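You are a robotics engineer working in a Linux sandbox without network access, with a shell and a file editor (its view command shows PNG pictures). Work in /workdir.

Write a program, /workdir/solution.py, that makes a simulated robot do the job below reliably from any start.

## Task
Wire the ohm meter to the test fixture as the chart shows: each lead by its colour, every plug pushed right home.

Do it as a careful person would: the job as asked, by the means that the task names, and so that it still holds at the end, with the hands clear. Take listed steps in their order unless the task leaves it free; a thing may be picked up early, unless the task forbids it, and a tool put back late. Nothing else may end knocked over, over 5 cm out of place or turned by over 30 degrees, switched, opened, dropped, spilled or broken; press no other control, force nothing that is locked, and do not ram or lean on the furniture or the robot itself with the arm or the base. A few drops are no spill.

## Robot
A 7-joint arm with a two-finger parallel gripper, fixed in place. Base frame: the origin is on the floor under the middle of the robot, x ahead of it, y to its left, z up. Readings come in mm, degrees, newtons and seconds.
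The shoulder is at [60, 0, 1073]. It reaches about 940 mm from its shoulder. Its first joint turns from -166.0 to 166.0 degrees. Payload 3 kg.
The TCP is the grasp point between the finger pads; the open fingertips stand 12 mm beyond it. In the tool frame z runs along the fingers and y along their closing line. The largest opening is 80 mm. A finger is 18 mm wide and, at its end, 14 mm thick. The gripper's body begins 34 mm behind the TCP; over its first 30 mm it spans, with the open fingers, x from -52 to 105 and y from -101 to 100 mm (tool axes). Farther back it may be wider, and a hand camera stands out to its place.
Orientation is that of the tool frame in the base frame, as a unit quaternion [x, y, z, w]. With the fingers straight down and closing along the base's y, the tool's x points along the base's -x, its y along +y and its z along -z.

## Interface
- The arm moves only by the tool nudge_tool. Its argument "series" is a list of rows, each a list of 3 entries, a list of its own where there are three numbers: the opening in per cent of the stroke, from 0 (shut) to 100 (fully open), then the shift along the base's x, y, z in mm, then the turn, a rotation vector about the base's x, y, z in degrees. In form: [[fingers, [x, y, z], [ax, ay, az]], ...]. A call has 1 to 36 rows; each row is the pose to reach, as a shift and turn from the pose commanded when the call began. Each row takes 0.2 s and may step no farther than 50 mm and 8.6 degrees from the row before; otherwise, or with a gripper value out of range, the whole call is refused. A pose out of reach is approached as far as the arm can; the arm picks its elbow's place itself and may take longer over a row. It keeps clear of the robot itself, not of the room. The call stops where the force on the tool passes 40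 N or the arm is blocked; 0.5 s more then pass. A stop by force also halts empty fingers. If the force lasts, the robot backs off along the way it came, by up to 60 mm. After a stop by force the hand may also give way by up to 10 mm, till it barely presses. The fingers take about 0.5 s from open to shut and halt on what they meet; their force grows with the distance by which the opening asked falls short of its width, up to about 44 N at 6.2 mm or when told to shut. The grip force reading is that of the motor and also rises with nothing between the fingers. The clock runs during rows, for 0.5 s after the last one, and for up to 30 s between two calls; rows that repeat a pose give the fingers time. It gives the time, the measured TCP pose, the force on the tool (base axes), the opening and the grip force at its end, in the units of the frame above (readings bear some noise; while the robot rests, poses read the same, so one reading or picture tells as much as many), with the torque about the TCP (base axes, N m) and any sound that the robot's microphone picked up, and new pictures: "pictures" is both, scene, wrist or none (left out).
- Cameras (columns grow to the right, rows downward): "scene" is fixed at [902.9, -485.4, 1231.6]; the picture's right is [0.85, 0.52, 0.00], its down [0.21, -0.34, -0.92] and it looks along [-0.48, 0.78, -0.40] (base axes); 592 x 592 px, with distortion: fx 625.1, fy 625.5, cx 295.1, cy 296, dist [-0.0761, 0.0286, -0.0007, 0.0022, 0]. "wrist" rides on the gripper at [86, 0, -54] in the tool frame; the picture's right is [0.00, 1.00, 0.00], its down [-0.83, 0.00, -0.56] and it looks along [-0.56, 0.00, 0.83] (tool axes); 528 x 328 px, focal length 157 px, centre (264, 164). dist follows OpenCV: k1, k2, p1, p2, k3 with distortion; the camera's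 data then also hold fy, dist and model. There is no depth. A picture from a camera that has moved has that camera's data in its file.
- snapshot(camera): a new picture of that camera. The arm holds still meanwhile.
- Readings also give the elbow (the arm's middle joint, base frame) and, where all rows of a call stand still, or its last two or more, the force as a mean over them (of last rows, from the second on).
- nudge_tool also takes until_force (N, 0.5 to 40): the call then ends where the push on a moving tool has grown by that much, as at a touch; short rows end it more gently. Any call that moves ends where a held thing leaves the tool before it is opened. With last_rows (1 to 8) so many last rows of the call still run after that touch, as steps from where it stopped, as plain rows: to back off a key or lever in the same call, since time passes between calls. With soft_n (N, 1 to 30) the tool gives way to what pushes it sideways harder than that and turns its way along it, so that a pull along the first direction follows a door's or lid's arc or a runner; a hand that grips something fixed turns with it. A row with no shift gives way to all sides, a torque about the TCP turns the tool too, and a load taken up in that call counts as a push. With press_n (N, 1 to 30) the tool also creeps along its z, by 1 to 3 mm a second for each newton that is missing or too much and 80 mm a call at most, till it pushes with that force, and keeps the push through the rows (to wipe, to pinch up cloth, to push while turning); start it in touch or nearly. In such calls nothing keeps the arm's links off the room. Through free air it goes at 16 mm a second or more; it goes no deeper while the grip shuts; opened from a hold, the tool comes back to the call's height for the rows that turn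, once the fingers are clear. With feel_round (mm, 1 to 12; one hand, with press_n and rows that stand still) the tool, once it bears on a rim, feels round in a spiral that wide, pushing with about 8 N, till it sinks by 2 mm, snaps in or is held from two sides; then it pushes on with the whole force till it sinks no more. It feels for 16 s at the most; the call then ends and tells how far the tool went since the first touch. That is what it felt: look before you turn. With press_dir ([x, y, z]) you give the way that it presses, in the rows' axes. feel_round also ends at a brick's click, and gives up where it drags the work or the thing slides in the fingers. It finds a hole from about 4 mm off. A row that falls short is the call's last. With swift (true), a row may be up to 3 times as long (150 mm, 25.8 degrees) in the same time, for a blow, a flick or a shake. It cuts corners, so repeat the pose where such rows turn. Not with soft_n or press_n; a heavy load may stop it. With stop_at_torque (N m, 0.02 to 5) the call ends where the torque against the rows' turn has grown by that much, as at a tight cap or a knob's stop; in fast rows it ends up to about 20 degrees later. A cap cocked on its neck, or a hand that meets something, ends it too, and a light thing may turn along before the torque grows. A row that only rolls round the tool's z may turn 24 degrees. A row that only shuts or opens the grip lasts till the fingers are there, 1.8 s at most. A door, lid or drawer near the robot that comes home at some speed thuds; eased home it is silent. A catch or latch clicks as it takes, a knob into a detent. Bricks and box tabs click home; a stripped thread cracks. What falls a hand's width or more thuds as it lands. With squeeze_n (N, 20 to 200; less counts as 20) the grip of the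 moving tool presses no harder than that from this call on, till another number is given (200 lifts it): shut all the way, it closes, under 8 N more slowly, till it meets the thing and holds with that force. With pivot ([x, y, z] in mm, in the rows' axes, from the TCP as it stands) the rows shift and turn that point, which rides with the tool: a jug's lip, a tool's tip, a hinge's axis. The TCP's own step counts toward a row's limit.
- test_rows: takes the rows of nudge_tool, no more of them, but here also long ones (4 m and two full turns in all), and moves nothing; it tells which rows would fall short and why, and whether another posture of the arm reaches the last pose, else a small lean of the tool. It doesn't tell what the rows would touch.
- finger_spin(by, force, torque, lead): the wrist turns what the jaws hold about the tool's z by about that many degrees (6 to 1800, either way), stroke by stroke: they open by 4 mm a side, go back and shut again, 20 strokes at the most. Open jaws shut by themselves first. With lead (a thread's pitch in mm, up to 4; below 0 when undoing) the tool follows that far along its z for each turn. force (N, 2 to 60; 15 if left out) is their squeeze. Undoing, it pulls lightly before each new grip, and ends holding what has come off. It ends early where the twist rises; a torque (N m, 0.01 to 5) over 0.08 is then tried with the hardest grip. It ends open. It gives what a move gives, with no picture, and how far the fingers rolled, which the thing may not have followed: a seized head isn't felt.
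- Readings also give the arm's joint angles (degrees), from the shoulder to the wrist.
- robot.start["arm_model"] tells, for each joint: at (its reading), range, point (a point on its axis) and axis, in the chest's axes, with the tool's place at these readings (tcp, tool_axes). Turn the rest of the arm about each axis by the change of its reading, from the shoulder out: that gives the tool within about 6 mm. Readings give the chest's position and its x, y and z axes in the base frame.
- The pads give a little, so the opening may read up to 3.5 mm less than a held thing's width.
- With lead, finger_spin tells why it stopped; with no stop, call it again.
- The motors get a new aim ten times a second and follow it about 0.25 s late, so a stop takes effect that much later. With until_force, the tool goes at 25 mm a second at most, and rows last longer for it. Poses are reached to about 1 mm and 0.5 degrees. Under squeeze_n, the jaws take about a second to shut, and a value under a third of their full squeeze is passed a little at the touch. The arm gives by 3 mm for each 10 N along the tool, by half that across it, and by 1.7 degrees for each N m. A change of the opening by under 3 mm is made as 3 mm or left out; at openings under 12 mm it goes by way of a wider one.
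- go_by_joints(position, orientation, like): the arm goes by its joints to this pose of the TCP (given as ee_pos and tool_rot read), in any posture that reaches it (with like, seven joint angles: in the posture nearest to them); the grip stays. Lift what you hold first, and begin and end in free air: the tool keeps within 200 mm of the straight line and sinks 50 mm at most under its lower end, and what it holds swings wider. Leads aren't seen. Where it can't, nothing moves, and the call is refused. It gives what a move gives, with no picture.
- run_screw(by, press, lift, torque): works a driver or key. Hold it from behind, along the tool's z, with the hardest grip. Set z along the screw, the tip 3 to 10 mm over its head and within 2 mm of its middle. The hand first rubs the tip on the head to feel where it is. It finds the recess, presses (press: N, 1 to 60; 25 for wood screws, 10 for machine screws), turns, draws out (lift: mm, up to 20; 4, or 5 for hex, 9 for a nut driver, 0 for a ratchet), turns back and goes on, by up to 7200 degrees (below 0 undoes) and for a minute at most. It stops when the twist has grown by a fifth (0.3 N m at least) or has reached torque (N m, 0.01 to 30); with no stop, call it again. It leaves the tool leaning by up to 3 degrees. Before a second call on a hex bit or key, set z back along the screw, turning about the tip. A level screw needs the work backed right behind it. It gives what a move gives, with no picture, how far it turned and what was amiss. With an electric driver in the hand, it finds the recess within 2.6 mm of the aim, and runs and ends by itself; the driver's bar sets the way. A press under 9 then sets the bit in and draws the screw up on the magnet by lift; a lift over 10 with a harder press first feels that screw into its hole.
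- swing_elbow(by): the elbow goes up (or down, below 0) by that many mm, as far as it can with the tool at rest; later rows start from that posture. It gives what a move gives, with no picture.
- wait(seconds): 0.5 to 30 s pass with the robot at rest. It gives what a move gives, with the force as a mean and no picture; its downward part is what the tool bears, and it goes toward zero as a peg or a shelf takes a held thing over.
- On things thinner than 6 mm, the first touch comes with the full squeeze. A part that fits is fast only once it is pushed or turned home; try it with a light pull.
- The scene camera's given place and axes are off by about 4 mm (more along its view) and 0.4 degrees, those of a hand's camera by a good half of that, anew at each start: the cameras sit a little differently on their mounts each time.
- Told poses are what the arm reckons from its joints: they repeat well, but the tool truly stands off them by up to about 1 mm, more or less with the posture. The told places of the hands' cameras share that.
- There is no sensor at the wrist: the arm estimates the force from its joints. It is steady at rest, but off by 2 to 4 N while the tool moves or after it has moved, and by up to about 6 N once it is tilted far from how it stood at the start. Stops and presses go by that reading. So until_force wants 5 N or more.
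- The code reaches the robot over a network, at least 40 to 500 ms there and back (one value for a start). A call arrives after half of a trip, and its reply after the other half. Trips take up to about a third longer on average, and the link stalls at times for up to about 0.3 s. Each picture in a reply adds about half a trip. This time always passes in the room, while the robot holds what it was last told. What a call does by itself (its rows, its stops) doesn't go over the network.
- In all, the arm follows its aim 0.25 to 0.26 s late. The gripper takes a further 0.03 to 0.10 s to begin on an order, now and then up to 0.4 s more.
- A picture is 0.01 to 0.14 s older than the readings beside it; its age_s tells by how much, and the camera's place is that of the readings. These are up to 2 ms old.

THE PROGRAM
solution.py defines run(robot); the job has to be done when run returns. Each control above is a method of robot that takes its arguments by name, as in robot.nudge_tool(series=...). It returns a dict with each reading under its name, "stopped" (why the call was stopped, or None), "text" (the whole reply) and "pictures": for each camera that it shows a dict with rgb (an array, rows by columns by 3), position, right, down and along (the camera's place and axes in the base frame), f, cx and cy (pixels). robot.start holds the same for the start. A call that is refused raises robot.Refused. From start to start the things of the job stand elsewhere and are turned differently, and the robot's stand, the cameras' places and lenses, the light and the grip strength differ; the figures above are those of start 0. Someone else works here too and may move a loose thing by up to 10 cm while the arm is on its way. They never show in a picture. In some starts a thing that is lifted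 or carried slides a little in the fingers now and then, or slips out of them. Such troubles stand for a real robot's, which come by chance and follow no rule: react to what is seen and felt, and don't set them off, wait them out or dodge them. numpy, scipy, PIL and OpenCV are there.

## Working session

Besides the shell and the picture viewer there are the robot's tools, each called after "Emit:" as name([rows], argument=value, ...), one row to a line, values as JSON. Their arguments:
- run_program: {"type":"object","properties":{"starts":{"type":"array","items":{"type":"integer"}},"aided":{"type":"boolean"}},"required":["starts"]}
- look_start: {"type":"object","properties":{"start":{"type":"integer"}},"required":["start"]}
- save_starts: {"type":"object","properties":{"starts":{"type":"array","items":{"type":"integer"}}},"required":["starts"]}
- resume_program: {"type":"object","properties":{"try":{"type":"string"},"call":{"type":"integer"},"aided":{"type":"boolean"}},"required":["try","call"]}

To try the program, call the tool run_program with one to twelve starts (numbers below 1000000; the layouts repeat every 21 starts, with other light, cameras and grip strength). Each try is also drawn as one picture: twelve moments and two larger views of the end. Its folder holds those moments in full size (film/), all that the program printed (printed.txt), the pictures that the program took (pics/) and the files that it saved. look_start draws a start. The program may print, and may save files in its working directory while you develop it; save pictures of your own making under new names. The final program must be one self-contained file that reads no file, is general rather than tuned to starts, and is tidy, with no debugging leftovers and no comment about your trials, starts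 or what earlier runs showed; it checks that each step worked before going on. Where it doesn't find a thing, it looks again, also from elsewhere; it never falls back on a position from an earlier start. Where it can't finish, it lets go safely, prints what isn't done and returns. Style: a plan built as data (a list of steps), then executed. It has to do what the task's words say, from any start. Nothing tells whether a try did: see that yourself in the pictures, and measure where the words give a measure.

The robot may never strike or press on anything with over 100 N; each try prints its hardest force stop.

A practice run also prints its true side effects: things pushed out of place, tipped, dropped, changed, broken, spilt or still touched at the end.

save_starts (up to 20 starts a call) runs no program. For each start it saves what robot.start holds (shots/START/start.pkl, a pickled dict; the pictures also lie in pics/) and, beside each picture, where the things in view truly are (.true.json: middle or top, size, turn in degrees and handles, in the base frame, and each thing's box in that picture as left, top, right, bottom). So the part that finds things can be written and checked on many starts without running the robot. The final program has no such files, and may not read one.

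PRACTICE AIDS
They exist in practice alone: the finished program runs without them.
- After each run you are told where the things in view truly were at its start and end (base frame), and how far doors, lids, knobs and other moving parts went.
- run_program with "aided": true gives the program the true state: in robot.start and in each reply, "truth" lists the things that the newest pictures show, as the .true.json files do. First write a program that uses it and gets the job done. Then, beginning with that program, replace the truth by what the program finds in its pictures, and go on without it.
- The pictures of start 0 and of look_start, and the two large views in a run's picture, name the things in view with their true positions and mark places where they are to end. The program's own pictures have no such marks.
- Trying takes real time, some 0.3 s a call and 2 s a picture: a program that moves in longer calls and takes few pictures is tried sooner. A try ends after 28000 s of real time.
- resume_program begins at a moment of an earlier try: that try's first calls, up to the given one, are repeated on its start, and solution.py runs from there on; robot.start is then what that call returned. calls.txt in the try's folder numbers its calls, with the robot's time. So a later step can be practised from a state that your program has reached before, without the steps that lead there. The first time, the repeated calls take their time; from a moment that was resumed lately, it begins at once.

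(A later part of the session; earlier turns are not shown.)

View /workdir/view/a.png

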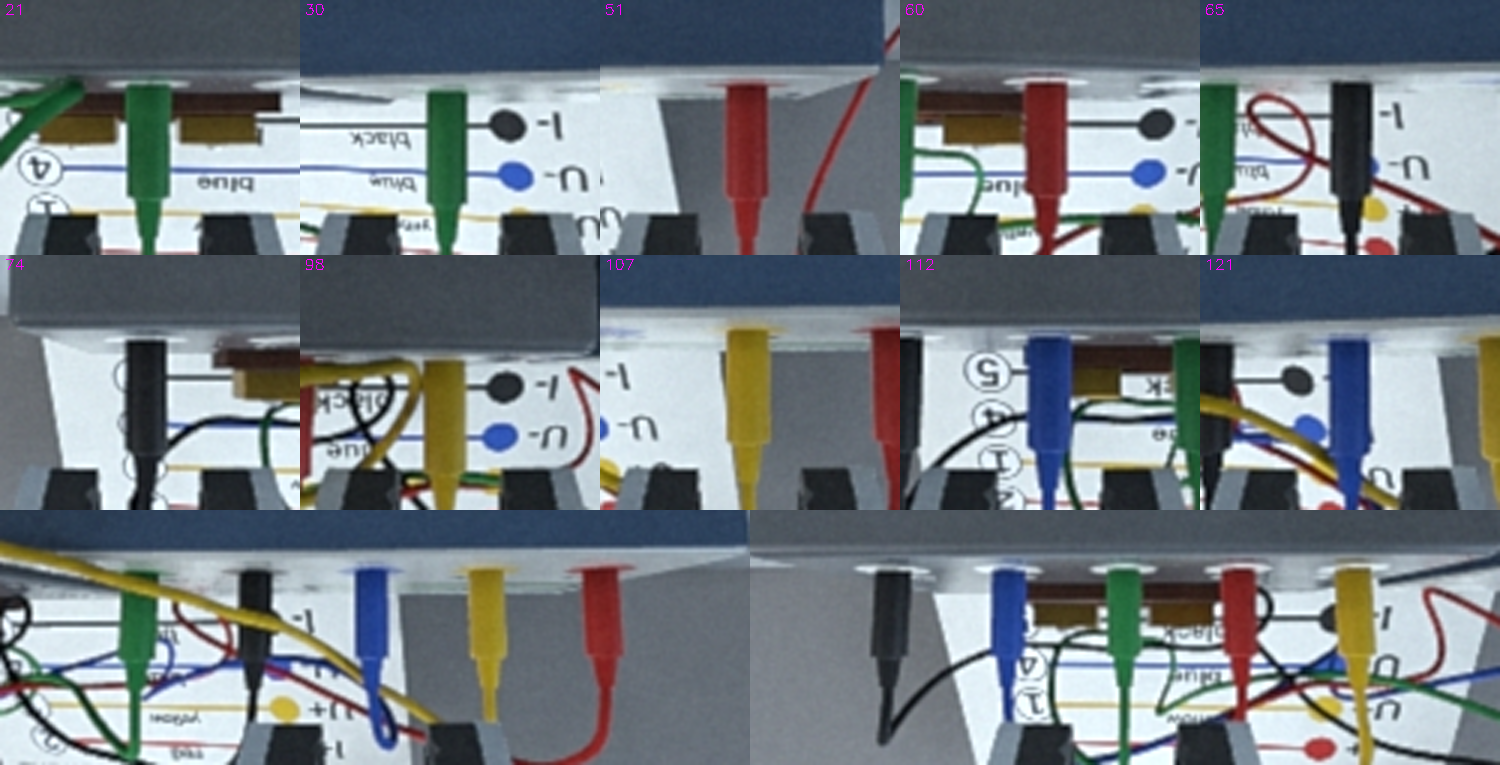

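```bash
cd /workdir && wc -l src/*.py dev/dbg.py && cat src/a_base.py src/b_view.py
```

```text
  162 src/a_base.py
  207 src/b_view.py
  131 src/c_leads.py
  162 src/d_bench.py
   51 src/d_chart.py
  102 src/e_arm.py
  112 src/f_look.py
   55 src/g_grip.py
  285 src/h_pick.py
  217 src/i_job.py
   62 dev/dbg.py
 1546 total
"""Wire the ohm meter to the test fixture as the chart shows.

Plugs lie flat and the sockets face up, so a plug is gripped with the fingers leaning 45 degrees
toward its pin and set in with the fingers leaning 45 degrees the other way.
Lengths are in mm, angles in degrees unless a name says otherwise.
"""
import itertools

import cv2
import numpy as np
from scipy import ndimage, optimize
from scipy.spatial.transform import Rotation

UP = np.array([0.0, 0.0, 1.0])
COLOURS = ("red", "yellow", "blue", "black", "green")

# The instruments: a row of five sockets near the front of each box's top.
PITCH, DISC_RADIUS = 40.0, 11.5
BOX_HALF_LENGTH, BOX_FRONT, BOX_BACK, BOX_HEIGHT = 110.0, 32.0, 108.0, 55.0

# A plug, along its axis from the middle of the barrel toward the pin.
BARREL_RADIUS, BARREL_HALF, PIN_LENGTH, RELIEF_LENGTH, CORD_RADIUS = 6.0, 15.0, 18.0, 10.0, 2.0

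# The hand, in tool axes.
CAMERA_AT, CAMERA_TILT = np.array([86.0, 0.0, -54.0]), 34.1
FINGER_END, FINGER_HALF_WIDTH, FINGER_THICKNESS, STROKE = 12.0, 9.0, 14.0, 80.0
GIVE = 0.25  # mm for each newton on the tool
SHOULDER, SHOULDER_HEIGHT, WRIST_RADIUS = np.array([60.0, 0.0, 0.0]), 333.0, 75.0

# The grip's lean, the opening of idle fingers, the height to look at a plug from and to come over a socket at.
LEAN, FINGERS_AJAR, HOVER, STAGE = 40.0, 24.0, 65.0, 80.0


class Trouble(Exception):
    """A step did not work out."""


class Buried(Trouble):
    """A lead does not lie so that one of its plugs can be taken."""


# ---------------------------------------------------------------- geometry

def unit(v):
    v = np.asarray(v, float)
    return v / np.linalg.norm(v)


def towards(heading):
    a = np.radians(heading)
    return np.stack([np.cos(a), np.sin(a), np.zeros_like(a)], -1)


def heading_of(v):
    return float(np.degrees(np.arctan2(v[1], v[0])))


def wrap(angle):
    return (angle + 180.0) % 360.0 - 180.0


def at_height(p, z):
    return np.array([p[0], p[1], z], float)


def turn(axis, angle):
    return Rotation.from_rotvec(np.radians(angle) * np.asarray(axis, float)).as_matrix()


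def tool_axes(heading, lean):
    """The fingers lean from straight down toward heading; the camera is on the opposite side."""
    h, a = towards(heading), np.radians(lean)
    z = h * np.sin(a) - UP * np.cos(a)
    x = -h * np.cos(a) - UP * np.sin(a)
    return np.column_stack([x, np.cross(z, x), z])


def camera_pose(place, heading, pitch):
    """The tool pose that puts the hand camera at place, tipped from straight down toward heading."""
    axes = tool_axes(heading, pitch - CAMERA_TILT)
    return np.asarray(place, float) - axes @ CAMERA_AT, axes


def corners(xs, ys, zs):
    return np.array(list(itertools.product(xs, ys, zs)), float)


class Kinematics:
    """The arm's joints, from the model that the robot tells. Joint angles are in radians here."""

    def __init__(self, start):
        model, chest = start["arm_model"], np.array(start["chest position"], float)
        self.zero, self.limits = np.radians(model["at"]), np.radians(model["range"])
        self.points = np.array(model["point"], float) + chest
        self.axes = np.array([unit(a) for a in model["axis"]])
        self.tcp = np.array(model["tcp"], float) + chest
        self.tool = Rotation.from_matrix(np.array(model["tool_axes"]).T).as_matrix()
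        self.skew = np.array([np.cross(np.eye(3), a) for a in self.axes])
        self.skew2 = self.skew @ self.skew

    def forward(self, q):
        """TCPs, tool axes, joint points and joint axes of a stack of postures."""
        rot, shift = np.tile(np.eye(3), (len(q), 1, 1)), np.zeros((len(q), 3))
        points, axes = np.empty((len(q), 7, 3)), np.empty((len(q), 7, 3))
        sin, vers = np.sin(q - self.zero), 1 - np.cos(q - self.zero)
        for j in range(7):
            points[:, j], axes[:, j] = rot @ self.points[j] + shift, rot @ self.axes[j]
            rot = rot @ (np.eye(3) + sin[:, j, None, None] * self.skew[j] + vers[:, j, None, None] * self.skew2[j])
            shift = points[:, j] - rot @ self.points[j]
        return rot @ self.tcp + shift, rot @ self.tool, points, axes

    def margins(self, q):
        return np.minimum(q - self.limits[:, 0], self.limits[:, 1] - q)

    def solve(self, place, tool, seeds, rounds=40):
        """Postures near the seeds that reach the pose, eased off the joint limits, and their misses."""
        q = np.array(seeds, float)
        for i in range(rounds + 1):
            tcp, rot, points, axes = self.forward(q)
            error = np.hstack([(place - tcp) / 300, Rotation.from_matrix(tool @ rot.transpose(0, 2, 1)).as_rotvec()])
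            if i == rounds:
                return q, 300 * np.linalg.norm(error, axis=1)
            jac_t = np.concatenate([np.cross(axes, tcp[:, None] - points) / 300, axes], 2)
            jac = jac_t.transpose(0, 2, 1)
            inverse = jac_t @ np.linalg.inv(jac @ jac_t + 1e-3 * np.eye(6))
            step = (inverse @ error[..., None])[..., 0]
            if i < rounds - 5:
                ease = np.sign(self.limits.mean(1) - q) * np.clip(0.65 - self.margins(q), 0, None) * 0.4
                step += ease - (inverse @ (jac @ ease[..., None]))[..., 0]
            step *= np.minimum(1, 0.4 / np.maximum(abs(step).max(1, keepdims=True), 1e-9))
            q = np.clip(q + step, self.limits[:, 0], self.limits[:, 1])

    def postures(self, place, tool, near, floor):
        """Comfortable postures for a pose as (cost, joints), the best first."""
        azimuth = heading_of(place - SHOULDER)
        seeds = [near] + [np.radians([azimuth - 0.8 * swing, 45, swing, 115, roll, 40, spin])
                          for swing, roll in ((0, 0), (0, 70), (0, -70), (55, -130), (-55, 130), (45, 0), (-45, 0))
                          for spin in (-170, -50, 70)]
        q, miss = self.solve(place, tool, seeds)
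        points = self.forward(q)[2]
        margin = np.degrees(self.margins(q).min(1))
        good = ((miss < 1) & (margin > 7) & (abs(q[:, 2]) < 1.7)
                & (points[:, 3, 2] > floor + 280) & (points[:, 4, 2] > floor + 130))
        cost = 0.12 * np.degrees(np.linalg.norm(q - near, axis=1)) + 2.0 * np.clip(22 - margin, 0, None)
        found = []
        for i in np.argsort(cost):
            if good[i] and all(abs(q[i] - other).max() > 0.5 for _, other in found):
                found.append((cost[i], q[i]))
        return found

    def follow(self, q, places):
        """Bends the postures q, by the shoulder and elbow alone, till their TCPs are at places."""
        q = q.copy()
        for _ in range(12):
            tcp, _, points, axes = self.forward(q)
            jac_t = np.cross(axes, tcp[:, None] - points)[:, :4] / 300
            gain = jac_t @ np.linalg.inv(jac_t.transpose(0, 2, 1) @ jac_t + 3e-3 * np.eye(3))
            q[:, :4] += np.clip((gain @ ((places - tcp) / 300)[..., None])[..., 0], -0.2, 0.2)
            q = np.clip(q, self.limits[:, 0] + 0.05, self.limits[:, 1] - 0.05)
        return q


# ---------------------------------------------------------------- pictures

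class Sheet:
    """A level grid of pixels in the room; its columns run along heading, its rows to the left of that."""

    def __init__(self, centre, heading, half_length, half_width, scale=1.0):
        self.centre, self.heading, self.scale = np.array(centre, float), heading, scale
        self.across, self.left = towards(heading), towards(heading + 90)
        self.middle = np.array([round(half_length * scale), round(half_width * scale)])
        self.shape = (2 * self.middle[1] + 1, 2 * self.middle[0] + 1)

    def place(self, pixel):
        offset = (np.asarray(pixel, float) - self.middle) / self.scale
        return self.centre + offset[..., :1] * self.across + offset[..., 1:] * self.left

    def pixel(self, place):
        offset = np.asarray(place, float) - self.centre
        return np.stack([offset @ self.across, offset @ self.left], -1) * self.scale + self.middle

    def places(self):
        rows, columns = np.indices(self.shape)
        return self.place(np.stack([columns, rows], -1))


def read_at(image, pixels, outside=0.0):
    """The image's values at any array of (column, row) positions."""
    pixels = np.asarray(pixels, np.float32)
    grid = pixels if pixels.ndim == 3 else pixels.reshape(-1, 1, 2)
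    parts = [cv2.remap(image, grid[i:i + 30000], None, cv2.INTER_LINEAR,
                       borderMode=cv2.BORDER_CONSTANT, borderValue=(outside,) * 4)
             for i in range(0, len(grid), 30000)]
    return np.concatenate(parts).reshape(pixels.shape[:-1] + image.shape[2:])


class View:
    """A picture of the hand camera. mount is that camera's error (shift, turn in radians) in its own axes."""

    def __init__(self, reply, mount):
        picture = reply["pictures"]["wrist"]
        self.rgb = np.asarray(picture["rgb"], np.float32) / 255
        self.focal, self.centre = picture["f"], np.array([picture["cx"], picture["cy"]]) - 0.5
        self.told_place = np.array(picture["position"], float)
        told = np.column_stack([picture["right"], picture["down"], picture["along"]])
        self.told_axes = Rotation.from_matrix(told).as_matrix()
        self.tcp, self.tool = np.array(reply["ee_pos"], float), Rotation.from_quat(reply["tool_rot"]).as_matrix()
        self.remount(mount)
        self.open = self.past_the_hand(reply["width"])

    def remount(self, mount):
        self.place = self.told_place + self.told_axes @ mount[:3]
        self.axes = self.told_axes @ Rotation.from_rotvec(mount[3:]).as_matrix()

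    def pixel(self, places):
        local = (np.asarray(places, float) - self.place) @ self.axes
        return np.clip(local[..., :2] / np.maximum(local[..., 2:], 1e-3) * self.focal + self.centre, -5e3, 5e3)

    def ray(self, pixels):
        flat = (np.asarray(pixels, float) - self.centre) / self.focal
        return np.concatenate([flat, np.ones_like(flat[..., :1])], -1) @ self.axes.T

    def on_level(self, pixels, z):
        ray = self.ray(pixels)
        return self.place + ray * (z - self.place[2]) / np.minimum(ray[..., 2:], -1e-3)

    def hull(self, places, grow=0):
        """The mask of the convex outline of some places."""
        mask = np.zeros(self.rgb.shape[:2], np.uint8)
        cv2.fillConvexPoly(mask, cv2.convexHull(np.round(self.pixel(places)).astype(np.int32)), 1)
        return cv2.dilate(mask, np.ones((2 * grow + 1,) * 2, np.uint8)) > 0

    def past_the_hand(self, width):
        """1 where the picture shows the room, 0 where it shows the hand."""
        hidden = self.hull(self.tcp + corners((-20, 20), (-101, 101), (-34, -45)) @ self.tool.T, 5)
        for side in (-1, 1):
            tip = corners((-9, 9), side * (width / 2 + np.array([0, FINGER_THICKNESS])), (-7, FINGER_END))
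            root = corners((-10, 10), side * (width / 2 + np.array([6, 27])), (-24, -40))
            hidden |= self.hull(self.tcp + np.vstack([tip, root]) @ self.tool.T, 3)
        return (~hidden).astype(np.float32)

    def read(self, image, places, outside=0.0):
        return read_at(image, self.pixel(places), outside)

    def shows(self, places):
        return self.read(self.open, places) > 0.99


def where_the_colours_are(picture, level):
    """The rough middle of the coloured things that the scene camera sees within reach, or None."""
    hsv = cv2.cvtColor(np.ascontiguousarray(picture["rgb"]), cv2.COLOR_RGB2HSV)
    rows, columns = np.nonzero((hsv[..., 1] > 110) & (hsv[..., 2] > 50))
    rays = (np.array(picture["along"]) + np.outer((columns - picture["cx"]) / picture["f"], picture["right"])
            + np.outer((rows - picture["cy"]) / picture["f"], picture["down"]))
    rays = rays[rays[:, 2] < -0.05]
    places = np.array(picture["position"]) + rays * (level - picture["position"][2]) / rays[:, 2:]
    places = places[np.linalg.norm((places - SHOULDER)[:, :2], axis=1) < 900]
    return np.percentile(places, [3, 97], axis=0).mean(0) if len(places) > 100 else None


# ---------------------------------------------------------------- the instruments

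class Box:
    """An instrument, placed by its middle socket; the sockets count from the left as seen from its front."""

    def __init__(self, middle, heading):
        self.middle, self.heading = np.array(middle, float), heading

    @property
    def axes(self):
        """Rightward along the row, backward, upward."""
        return np.column_stack([towards(self.heading), towards(self.heading + 90), UP])

    def sockets(self):
        return self.middle + np.outer(np.arange(-2, 3) * PITCH, self.axes[:, 0])

    def corners(self, grow=0.0):
        local = corners((-BOX_HALF_LENGTH - grow, BOX_HALF_LENGTH + grow), (-BOX_FRONT - grow, BOX_BACK + grow),
                        (-BOX_HEIGHT, grow))
        return self.middle + local @ self.axes.T

    def distance(self, places):
        """How far places are from the case; below 0 inside it."""
        local = (places - self.middle) @ self.axes
        over = np.stack([abs(local[..., 0]) - BOX_HALF_LENGTH,
                         np.maximum(-BOX_FRONT - local[..., 1], local[..., 1] - BOX_BACK), local[..., 2]], -1)
        return np.linalg.norm(np.maximum(over, 0), axis=-1) + np.minimum(over.max(-1), 0)


def find_rows(view, level):
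    """Rows of five evenly spaced discs: the meter's are darker than its top, the fixture's lighter."""
    sheet = Sheet(at_height(view.place + 150 * unit(at_height(view.place - SHOULDER, 0)), level), 0, 480, 480, 0.7)
    places = sheet.places()
    image = cv2.GaussianBlur(np.log(view.read(view.rgb, places) + 0.06), (0, 0), 0.8)
    grid = sheet.pixel(places)
    ring = towards(np.arange(0, 360, 30.0))[:, :2] * sheet.scale
    steps = np.array([read_at(image, grid + 6.5 * d) - read_at(image, grid + 15.5 * d) for d in ring])
    mean = steps.mean(0)
    contrast = np.einsum("kijc,ijc->kij", steps, mean / (np.linalg.norm(mean, axis=-1, keepdims=True) + 1e-6))
    score = np.sort(contrast, 0)[1:5].mean(0) * view.shows(places)
    rows, columns = np.nonzero((score == ndimage.maximum_filter(score, 9)) & (score > 0.25))
    spots, strength, lighter = places[rows, columns], score[rows, columns], mean[rows, columns].min(-1) > 0
    found = {}
    for name, kind in (("meter", ~lighter), ("fixture", lighter)):
        points, best = spots[kind], 0.0
        for a, b in itertools.combinations(points, 2):
            span = np.linalg.norm(b - a) / (4 * PITCH)
            if not 0.8 < span < 1.25:
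                continue
            gaps = np.linalg.norm(np.linspace(a, b, 5)[:, None] - points, axis=-1)
            total = strength[kind][gaps.argmin(1)].sum()
            askew = wrap(heading_of(b - a) + 90 - heading_of(a + b - 2 * SHOULDER))
            if gaps.min(1).max() < 4.5 and total > best and abs(abs(askew) - 90) > 35:
                middle = view.place + (points[gaps.argmin(1)].mean(0) - view.place) / span
                found[name], best = Box(middle, heading_of(b - a if abs(askew) < 90 else a - b)), total
    return found


def centre_of_disc(view, guess):
    """The pixel of the middle of a socket's disc, from its outline, or None where too little of that shows."""
    spokes, radii = towards(np.arange(0, 360, 7.5)), np.arange(6.5, 17.0, 0.25)
    image, centre = np.log(view.rgb + 0.1), np.array(guess, float)
    for slack in (4.5, 2.5, 1.5):
        places = centre + spokes[:, None] * radii[:, None]
        profile = view.read(image, places)
        step = np.median(profile[:, :6].mean(1) - profile[:, -16:-8].mean(1), 0)
        if np.linalg.norm(step) < 0.15:
            return None
        slope = -ndimage.gaussian_filter1d(profile @ step / (step @ step), 2.5, axis=1, order=1)
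        weight = np.clip(slope * (abs(radii - DISC_RADIUS) < slack + 1), 0, None)
        weight = np.clip(weight - 0.5 * weight.max(1, keepdims=True), 0, None)
        radius = weight @ radii / (weight.sum(1) + 1e-9)
        use = view.shows(places).all(1) & (slope.max(1) > 0.02)
        model = np.column_stack([spokes[:, :2], np.ones(len(spokes))])
        for limit in (2.5, 1.2, 0.8):
            if use.sum() < 0.6 * len(spokes):
                return None
            fit = np.linalg.lstsq(model[use], radius[use], rcond=None)[0]
            use &= abs(model @ fit - radius) < limit
        centre[:2] += fit[:2]
    return view.pixel(centre) if abs(fit[2] - DISC_RADIUS) < 1.5 and np.hypot(*fit[:2]) < 0.6 else None


def adjust(boxes, sightings):
    """Fits the boxes' places and the camera's mount to all sightings (view, box name, socket, pixel)."""
    names, views = list(boxes), list({id(s[0]): s[0] for s in sightings}.values())
    which = np.array([views.index(s[0]) for s in sightings])
    box_of, number = np.array([names.index(s[1]) for s in sightings]), np.array([s[2] - 2 for s in sightings])
    flat = np.array([(s[3] - s[0].centre) / s[0].focal for s in sightings])
    told_place = np.array([s[0].told_place for s in sightings])
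    told_axes = np.array([s[0].told_axes for s in sightings])
    first = np.concatenate([np.zeros(6)] + [[*boxes[n].middle, boxes[n].heading] for n in names]
                           + [np.zeros(3 * len(views))])
    split = 6 + 4 * len(names)

    def misses(x):
        poses, wobble = x[6:split].reshape(-1, 4)[box_of], x[split:].reshape(-1, 3)
        places = poses[:, :3] + towards(poses[:, 3]) * (PITCH * number)[:, None]
        local = np.einsum("ni,nij->nj", places - told_place - wobble[which], told_axes) - x[:3]
        local = local @ Rotation.from_rotvec(x[3:6]).as_matrix()
        return np.concatenate([(local[:, :2] / local[:, 2:] - flat).ravel() / 0.0012, x[:3] / 4, x[3:6] / 0.008,
                               wobble.ravel() / 0.5, (x[6:split] - first[6:split]) / 50])

    x = optimize.least_squares(misses, first, loss="soft_l1", f_scale=2.0, x_scale="jac", max_nfev=30).x
    for name, pose in zip(names, x[6:split].reshape(-1, 4)):
        boxes[name].middle, boxes[name].heading = pose[:3], pose[3]
    return x[:6]
```

```bash
cd /workdir && cat src/i_job.py dev/dbg.py
```

```text
# ---------------------------------------------------------------- plugging in

# The pin's way (right, back) round a socket, just over the top, that pushes cords off it.
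SWEEP = [(0, -4), (0, 12), (0, 25), (8, 18), (10, 0), (8, -18), (0, -28), (-8, -18), (-10, 0), (-8, 18), (0, 25), (0, 0)]
HOME = 1.4  # a plug that stands higher than this over its seat is not home


class Job(Picker):
    def __init__(self, robot):
        super().__init__(robot)
        self.proud = set()

    def pose_over(self, socket, swing, height, held=None):
        """The tool pose that holds the plug upright with its tip at height over a socket."""
        held = held or self.held
        lean = np.degrees(np.arctan2(held.axis[0], held.axis[2]))
        tool = tool_axes(self.bench.boxes[socket[0]].heading + 90 + swing, lean)
        return self.bench.socket(socket) + height * UP - tool @ held.tip, tool

    def winding(self, goal, place, anchor):
        """How far the hand would swing across the cord, which runs to anchor, on its way to a posture."""
        s = np.linspace(0, 1, 30)[:, None]
        places = self.arm.place + s * (place - self.arm.place)
        tools = self.arm.kinematics.forward(self.arm.joints + s * (goal - self.arm.joints))[1]
        side, cord = np.cross(tools[:, :, 1], UP), anchor - places
        angle = np.arctan2(side[:, 1], side[:, 0]) - np.arctan2(cord[:, 1], cord[:, 0])
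        angle = np.degrees(np.unwrap(np.concatenate([[0], angle])))
        return max(0.0, abs(angle).max() - 160)

    def approaches(self, socket, held, anchor=None):
        """(swing, posture) for the ways in which the hand can stand at a socket, the best first."""
        options = []
        for swing in (0, 12, -12):
            seat, tool = self.pose_over(socket, swing, -PIN_LENGTH, held)
            room = self.bench.clearance(seat + HAND @ tool.T).min()
            for cost, joints in self.postures(seat, tool)[:3] if room > 3 else ():
                wound = 0 if anchor is None else self.winding(joints, seat, anchor)
                options.append((cost + 0.6 * abs(swing) + 0.3 * wound, swing, joints))
        return [option[1:] for option in sorted(options, key=lambda option: option[0])]

    def lay_cord(self, first, second, joints, top):
        """Lifts the cord that runs to the socket first over the row, and lowers it behind the sockets."""
        kinematics, back = self.arm.kinematics, towards(self.bench.heading)
        start, end = self.bench.socket(first), self.bench.socket(second)
        for share, behind, height in ((0.25, -50, top), (0.15, 70, top - 10), (0.55, 70, 0.65 * top), (1.0, 60, 160)):
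            goal = kinematics.follow(joints[None], (start + share * (end - start) + behind * back + height * UP)[None])
            places, tools = kinematics.forward(goal)[:2]
            ok = self.arm.travel(places[0], tools[0], goal, self.gaps)
            self.arm.stay(pictures="both"); note("lay", ok, in_hand(self))  # dbg
            self.check_hold()

    def carry_to(self, socket, anchor, first, top):
        for swing, joints in self.approaches(socket, self.held, anchor):
            note("carry", socket, swing, "wound", self.winding(joints, self.bench.socket(socket), anchor))  # dbg
            if first:
                self.lay_cord(first, socket, joints, top)
            if self.go(*self.pose_over(socket, swing, STAGE), near=joints):
                return swing
        raise Trouble(f"there is no way to the {socket[0]}'s socket")

    def sweep(self, socket, swing):
        arm, axes = self.arm, self.bench.boxes[socket[0]].axes
        place, tool = self.pose_over(socket, swing, 0)
        path = [place + axes @ [*p, 1.5] for p in SWEEP]
        stopped = (arm.line(path[0], tool, step=4, until_force=7)
                   or arm.nudge([(p, tool) for p in path[1:]], until_force=7))
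        note("sweep", bool(stopped), (arm.place - place) @ axes)  # dbg
        arm.line(at_height(arm.place, place[2] + 8), step=4)
        arm.line(place + 8 * UP, tool, step=8)

    def enter(self, socket, swing):
        """Brings the pin into the socket's mouth. False where something lies on the socket."""
        arm, (place, tool) = self.arm, self.pose_over(socket, swing, 0)
        if arm.line(place + 7 * UP, tool, step=6, until_force=8):
            return False
        arm.line(place - 10 * UP, tool, step=1.5, until_force=7)
        first = place[2] - arm.place[2]  # dbg
        if place[2] - arm.place[2] < -2.5:
            note("enter high", first)  # dbg
            return False
        if place[2] - arm.place[2] < 6:
            arm.stay(3, press_n=12, press_dir=[0, 0, -1], feel_round=5)
        note("enter", first, (arm.place - place) @ self.bench.boxes[socket[0]].axes, (arm.reply["stopped"] or "")[17:30])  # dbg
        self.check_hold()
        if place[2] - arm.place[2] < 6 or np.linalg.norm((arm.place - place)[:2]) > 5:
            raise Trouble(f"the {self.held.colour} plug's pin did not find the socket")
        return True

    def push(self, socket, swing):
        """Pushes the plug home. Gives whether it snapped in."""
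        arm, seat = self.arm, self.pose_over(socket, swing, -PIN_LENGTH)[0]
        snapped = "snap" in (arm.reply.get("heard") or "")
        stopped = arm.line(at_height(arm.place, seat[2] - 11), step=1.2, until_force=24)
        snapped |= "snap" in (arm.reply.get("heard") or "")
        note("push", arm.place[2] - seat[2], arm.force[2], bool(stopped), "SNAP" if snapped else "no snap")  # dbg
        arm.relax()
        return snapped

    def step_back(self, socket):
        """Opens the fingers, draws them back and gives how far the plug stands over its seat."""
        arm = self.arm
        arm.set_fingers(21)
        self.bench.seated[socket] = self.held.colour
        self.hold(None)
        arm.line(arm.place - 32 * arm.tool[:, 2], step=10, pictures="wrist")
        return true_height(self, socket)

    def take_standing(self, socket, swing, height):
        """From just in front of it, takes hold of a plug that stands in a socket."""
        arm, held = self.arm, usual_hold(self.bench.seated[socket])
        place, tool = self.pose_over(socket, swing, height - PIN_LENGTH, held)
        arm.opening = 21
        if arm.line(place - 32 * tool[:, 2], tool, step=12) or arm.line(place, tool, step=5, until_force=12):
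            raise Trouble(f"the way to the {held.colour} plug in the {socket[0]} is blocked")
        arm.set_fingers(0)
        self.hold(held)
        self.check_hold()

    def pull_out(self, socket, swing):
        arm, (place, tool) = self.arm, self.pose_over(socket, swing, 0)
        arm.line(at_height(arm.place, place[2] + 5), step=3)
        self.check_hold()
        self.bench.seated.pop(socket, None)
        arm.line(at_height(arm.place, place[2] + 45), step=12, pictures="wrist")

    def leave(self):
        self.arm.line(self.arm.place - 28 * self.arm.tool[:, 2], step=12)
        self.arm.line(self.arm.place + 70 * UP, step=15)

    def set_in(self, socket, swing):
        """Plugs the held plug in from above its socket; where a cord gets under it, sweeps and tries again."""
        self.arm.line(*self.pose_over(socket, swing, 40), step=15, pictures="wrist")
        for attempt in range(3):
            self.look_at_hold()
            if attempt:
                self.sweep(socket, swing)
            if self.enter(socket, swing) and self.push(socket, swing):
                height = self.step_back(socket)
                if height < HOME:
                    return self.leave()
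                self.take_standing(socket, swing, height)
            self.pull_out(socket, swing)
        raise Trouble(f"the {self.held.colour} plug did not go home in the {socket[0]}")

    def connect(self, colour, top):
        """Puts one more plug of a lead into one of its sockets."""
        self.pick_up(colour)
        free = self.open_sockets(colour)
        if len(free) == 2:
            other = self.last_seen[colour][0]
            anchor, first = other.middle - 120 * other.axis, None
            socket = min(free, key=lambda s: np.linalg.norm(self.bench.socket(s) - other.middle))
        else:
            socket, first = free[0], next(s for s in self.wiring[colour] if s not in free)
            anchor = self.bench.socket(first)
        self.set_in(socket, self.carry_to(socket, anchor, first, top))

    def recover(self):
        """Backs off and ends with an empty hand; a plug in it goes back to where it was taken."""
        arm = self.arm
        if self.held is not None and arm.width > 7:
            arm.line(arm.place + 25 * UP, step=4)
            try:
                self.put_back()
            except Trouble as trouble:
                print(trouble)
        self.let_go()

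    # ---- the steps of the plan

    def wire(self, colour):
        """Plugs in both ends of a lead."""
        failures, buried = 0, False
        while self.open_sockets(colour) and failures < 6:
            try:
                note("==", colour, SPY.calls); save_state(self)  # dbg
                if buried:
                    self.lay_out(colour, (70, 110, 50)[failures % 3])
                self.connect(colour, (400, 330, 280)[failures % 3])
                failures, buried = 0, False
            except Trouble as trouble:
                note("TROUBLE", trouble)  # dbg
                failures += 1
                buried = isinstance(trouble, Buried) or failures == 3
                self.recover()

    def inspect(self, name):
        """Looks along the top of an instrument at the plugs that stand in it."""
        box = self.bench.boxes[name]
        place, tool = camera_pose(box.middle + box.axes @ [0, -165, 20], box.heading + 90, 84)
        note("== inspect", name)  # dbg
        if self.go(place + 80 * UP, tool):
            self.arm.line(place, tool, step=15, pictures="wrist")
            for socket in self.bench.seated:
                if socket[0] == name:
                    true_height(self, socket)
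            self.arm.line(place + 80 * UP, tool, step=15)

    def plan(self):
        """The leads that lie nearest to the instruments come first, before other cords can fall on them."""
        def distance(colour):
            return min([self.bench.from_boxes(plug.middle) + 0.3 * max(0, np.linalg.norm(plug.middle - self.bench.middle) - 300)
                        for plug in self.last_seen[colour]], default=300)

        leads = [(self.wire, colour) for colour in sorted(COLOURS, key=distance)]
        return leads + [(self.inspect, name) for name in self.bench.boxes]


def run(robot):
    job = Job(robot)
    views = job.survey()
    job.read_wiring()
    job.note_plugs(views)
    for action, subject in job.plan():
        action(subject)
    print(len(job.bench.seated), "seated")
    job.look_at(job.bench.spot(0, 20, 50), 280, job.bench.heading, (35, 45))

import pickle, time
_lines, _log = [], []
def note(*a):
    _lines.append(' '.join((np.array2string(np.asarray(x), precision=1, suppress_small=True, separator=',') if isinstance(x, np.ndarray) else ('%.2f' % x if isinstance(x, float) else str(x))) for x in a))
def in_hand(job):
    arm = job.arm
    guess = usual_hold(job.held.colour).moved(arm.tool, arm.place)
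    T = [t for t in arm.reply.get('truth', []) if t['name'] == job.held.colour + ' plug']
    if not T: return ''
    t = min(T, key=lambda t: np.linalg.norm(np.array(t['centre']) - guess.middle))
    e = np.array(t['centre']) + UP - guess.middle - 4 * guess.axis
    own = np.degrees(np.arccos(min(1, abs(guess.axis[2]))))
    return 'T(ax%.0f tilt%.0f)' % (e @ guess.axis, min(t['tilt'], 180 - t['tilt']) - own)
def true_height(job, socket):
    p = job.bench.socket(socket)
    T = [t for t in job.arm.reply.get('truth', []) if 'plug' in t['name'] and np.linalg.norm((np.array(t['centre']) - p)[:2]) < 9]
    h = T[0]['centre'][2] - 806.2 if T else 0.0
    note('H%s%d=%s' % (socket[0][0], socket[1], '%.0f' % h if T else '?'))
    return h
def save_state(job):
    b = job.bench
    _states[SPY.calls] = dict(boxes={n: (x.middle.copy(), x.heading) for n, x in b.boxes.items()}, seated=dict(b.seated), grey=b.grey, edge=b.edge, inward=b.inward,
        mount=job.arm.mount, opening=job.arm.opening, wiring=job.wiring, seen={c: [(p.middle, p.axis) for p in v] for c, v in job.last_seen.items()})
def restore(job, st):
    b = job.bench = Bench({n: Box(*x) for n, x in st['boxes'].items()})
    b.seated, b.grey, b.edge, b.inward = dict(st['seated']), st['grey'], st['edge'], st['inward']
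    job.arm.mount, job.arm.opening, job.wiring = st['mount'], st['opening'], st['wiring']
    job.last_seen = {c: [Plug(c, *p) for p in v] for c, v in st['seen'].items()}
_states = {}
def uv(job, p):
    b = job.bench
    return 'u%.0f d%.0f e%.0f h%.0f' % ((p.middle - b.middle) @ towards(b.heading - 90), b.from_boxes(p.middle), b.inside_edge(p.middle), wrap(p.heading - b.heading))
class Spy:
    def __init__(self, robot):
        self._r, self.calls, self.start, self.Refused = robot, 0, robot.start, robot.Refused
        self.last = robot.start
    def __getattr__(self, name):
        f = getattr(self._r, name)
        def g(**k):
            r = f(**k); self.calls += 1; self.last = r
            if r.get('pictures'):
                _log.append({**r, 'call': self.calls, 'pictures': {c: {a: b for a, b in p.items() if a != 'rgb'} for c, p in r['pictures'].items()}})
                _lines.append('#%d' % len(_log))
            if (r.get('stopped') and 'as much as was asked' not in r['stopped'] and 'it sank and bears' not in r['stopped']) or (r.get('heard') and r['heard'] != 'snap'):
                note('   [%d t=%.0f]' % (self.calls, r['time']), name, (r.get('stopped') or '')[:110], r.get('heard') or '', np.array(r['contact_force']))
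            return r
        return g
_run = run
def run(robot):
    global SPY
    SPY = Spy(robot)
    try:
        _run(SPY)
    except Exception:
        import traceback
        note(traceback.format_exc()); print(traceback.format_exc()[-200:])
    finally:
        note('end: calls', SPY.calls, 'time', SPY.last['time'], 'cpu', time.process_time())
        import re; open('dbg.txt', 'w').write(re.sub(r'\n(#\d+)', r' \1', '\n'.join(_lines)) + '\n')
        pickle.dump(_states, open('states.pkl', 'wb'))
        pickle.dump([robot.start] + _log, open('log.pkl', 'wb'))
```

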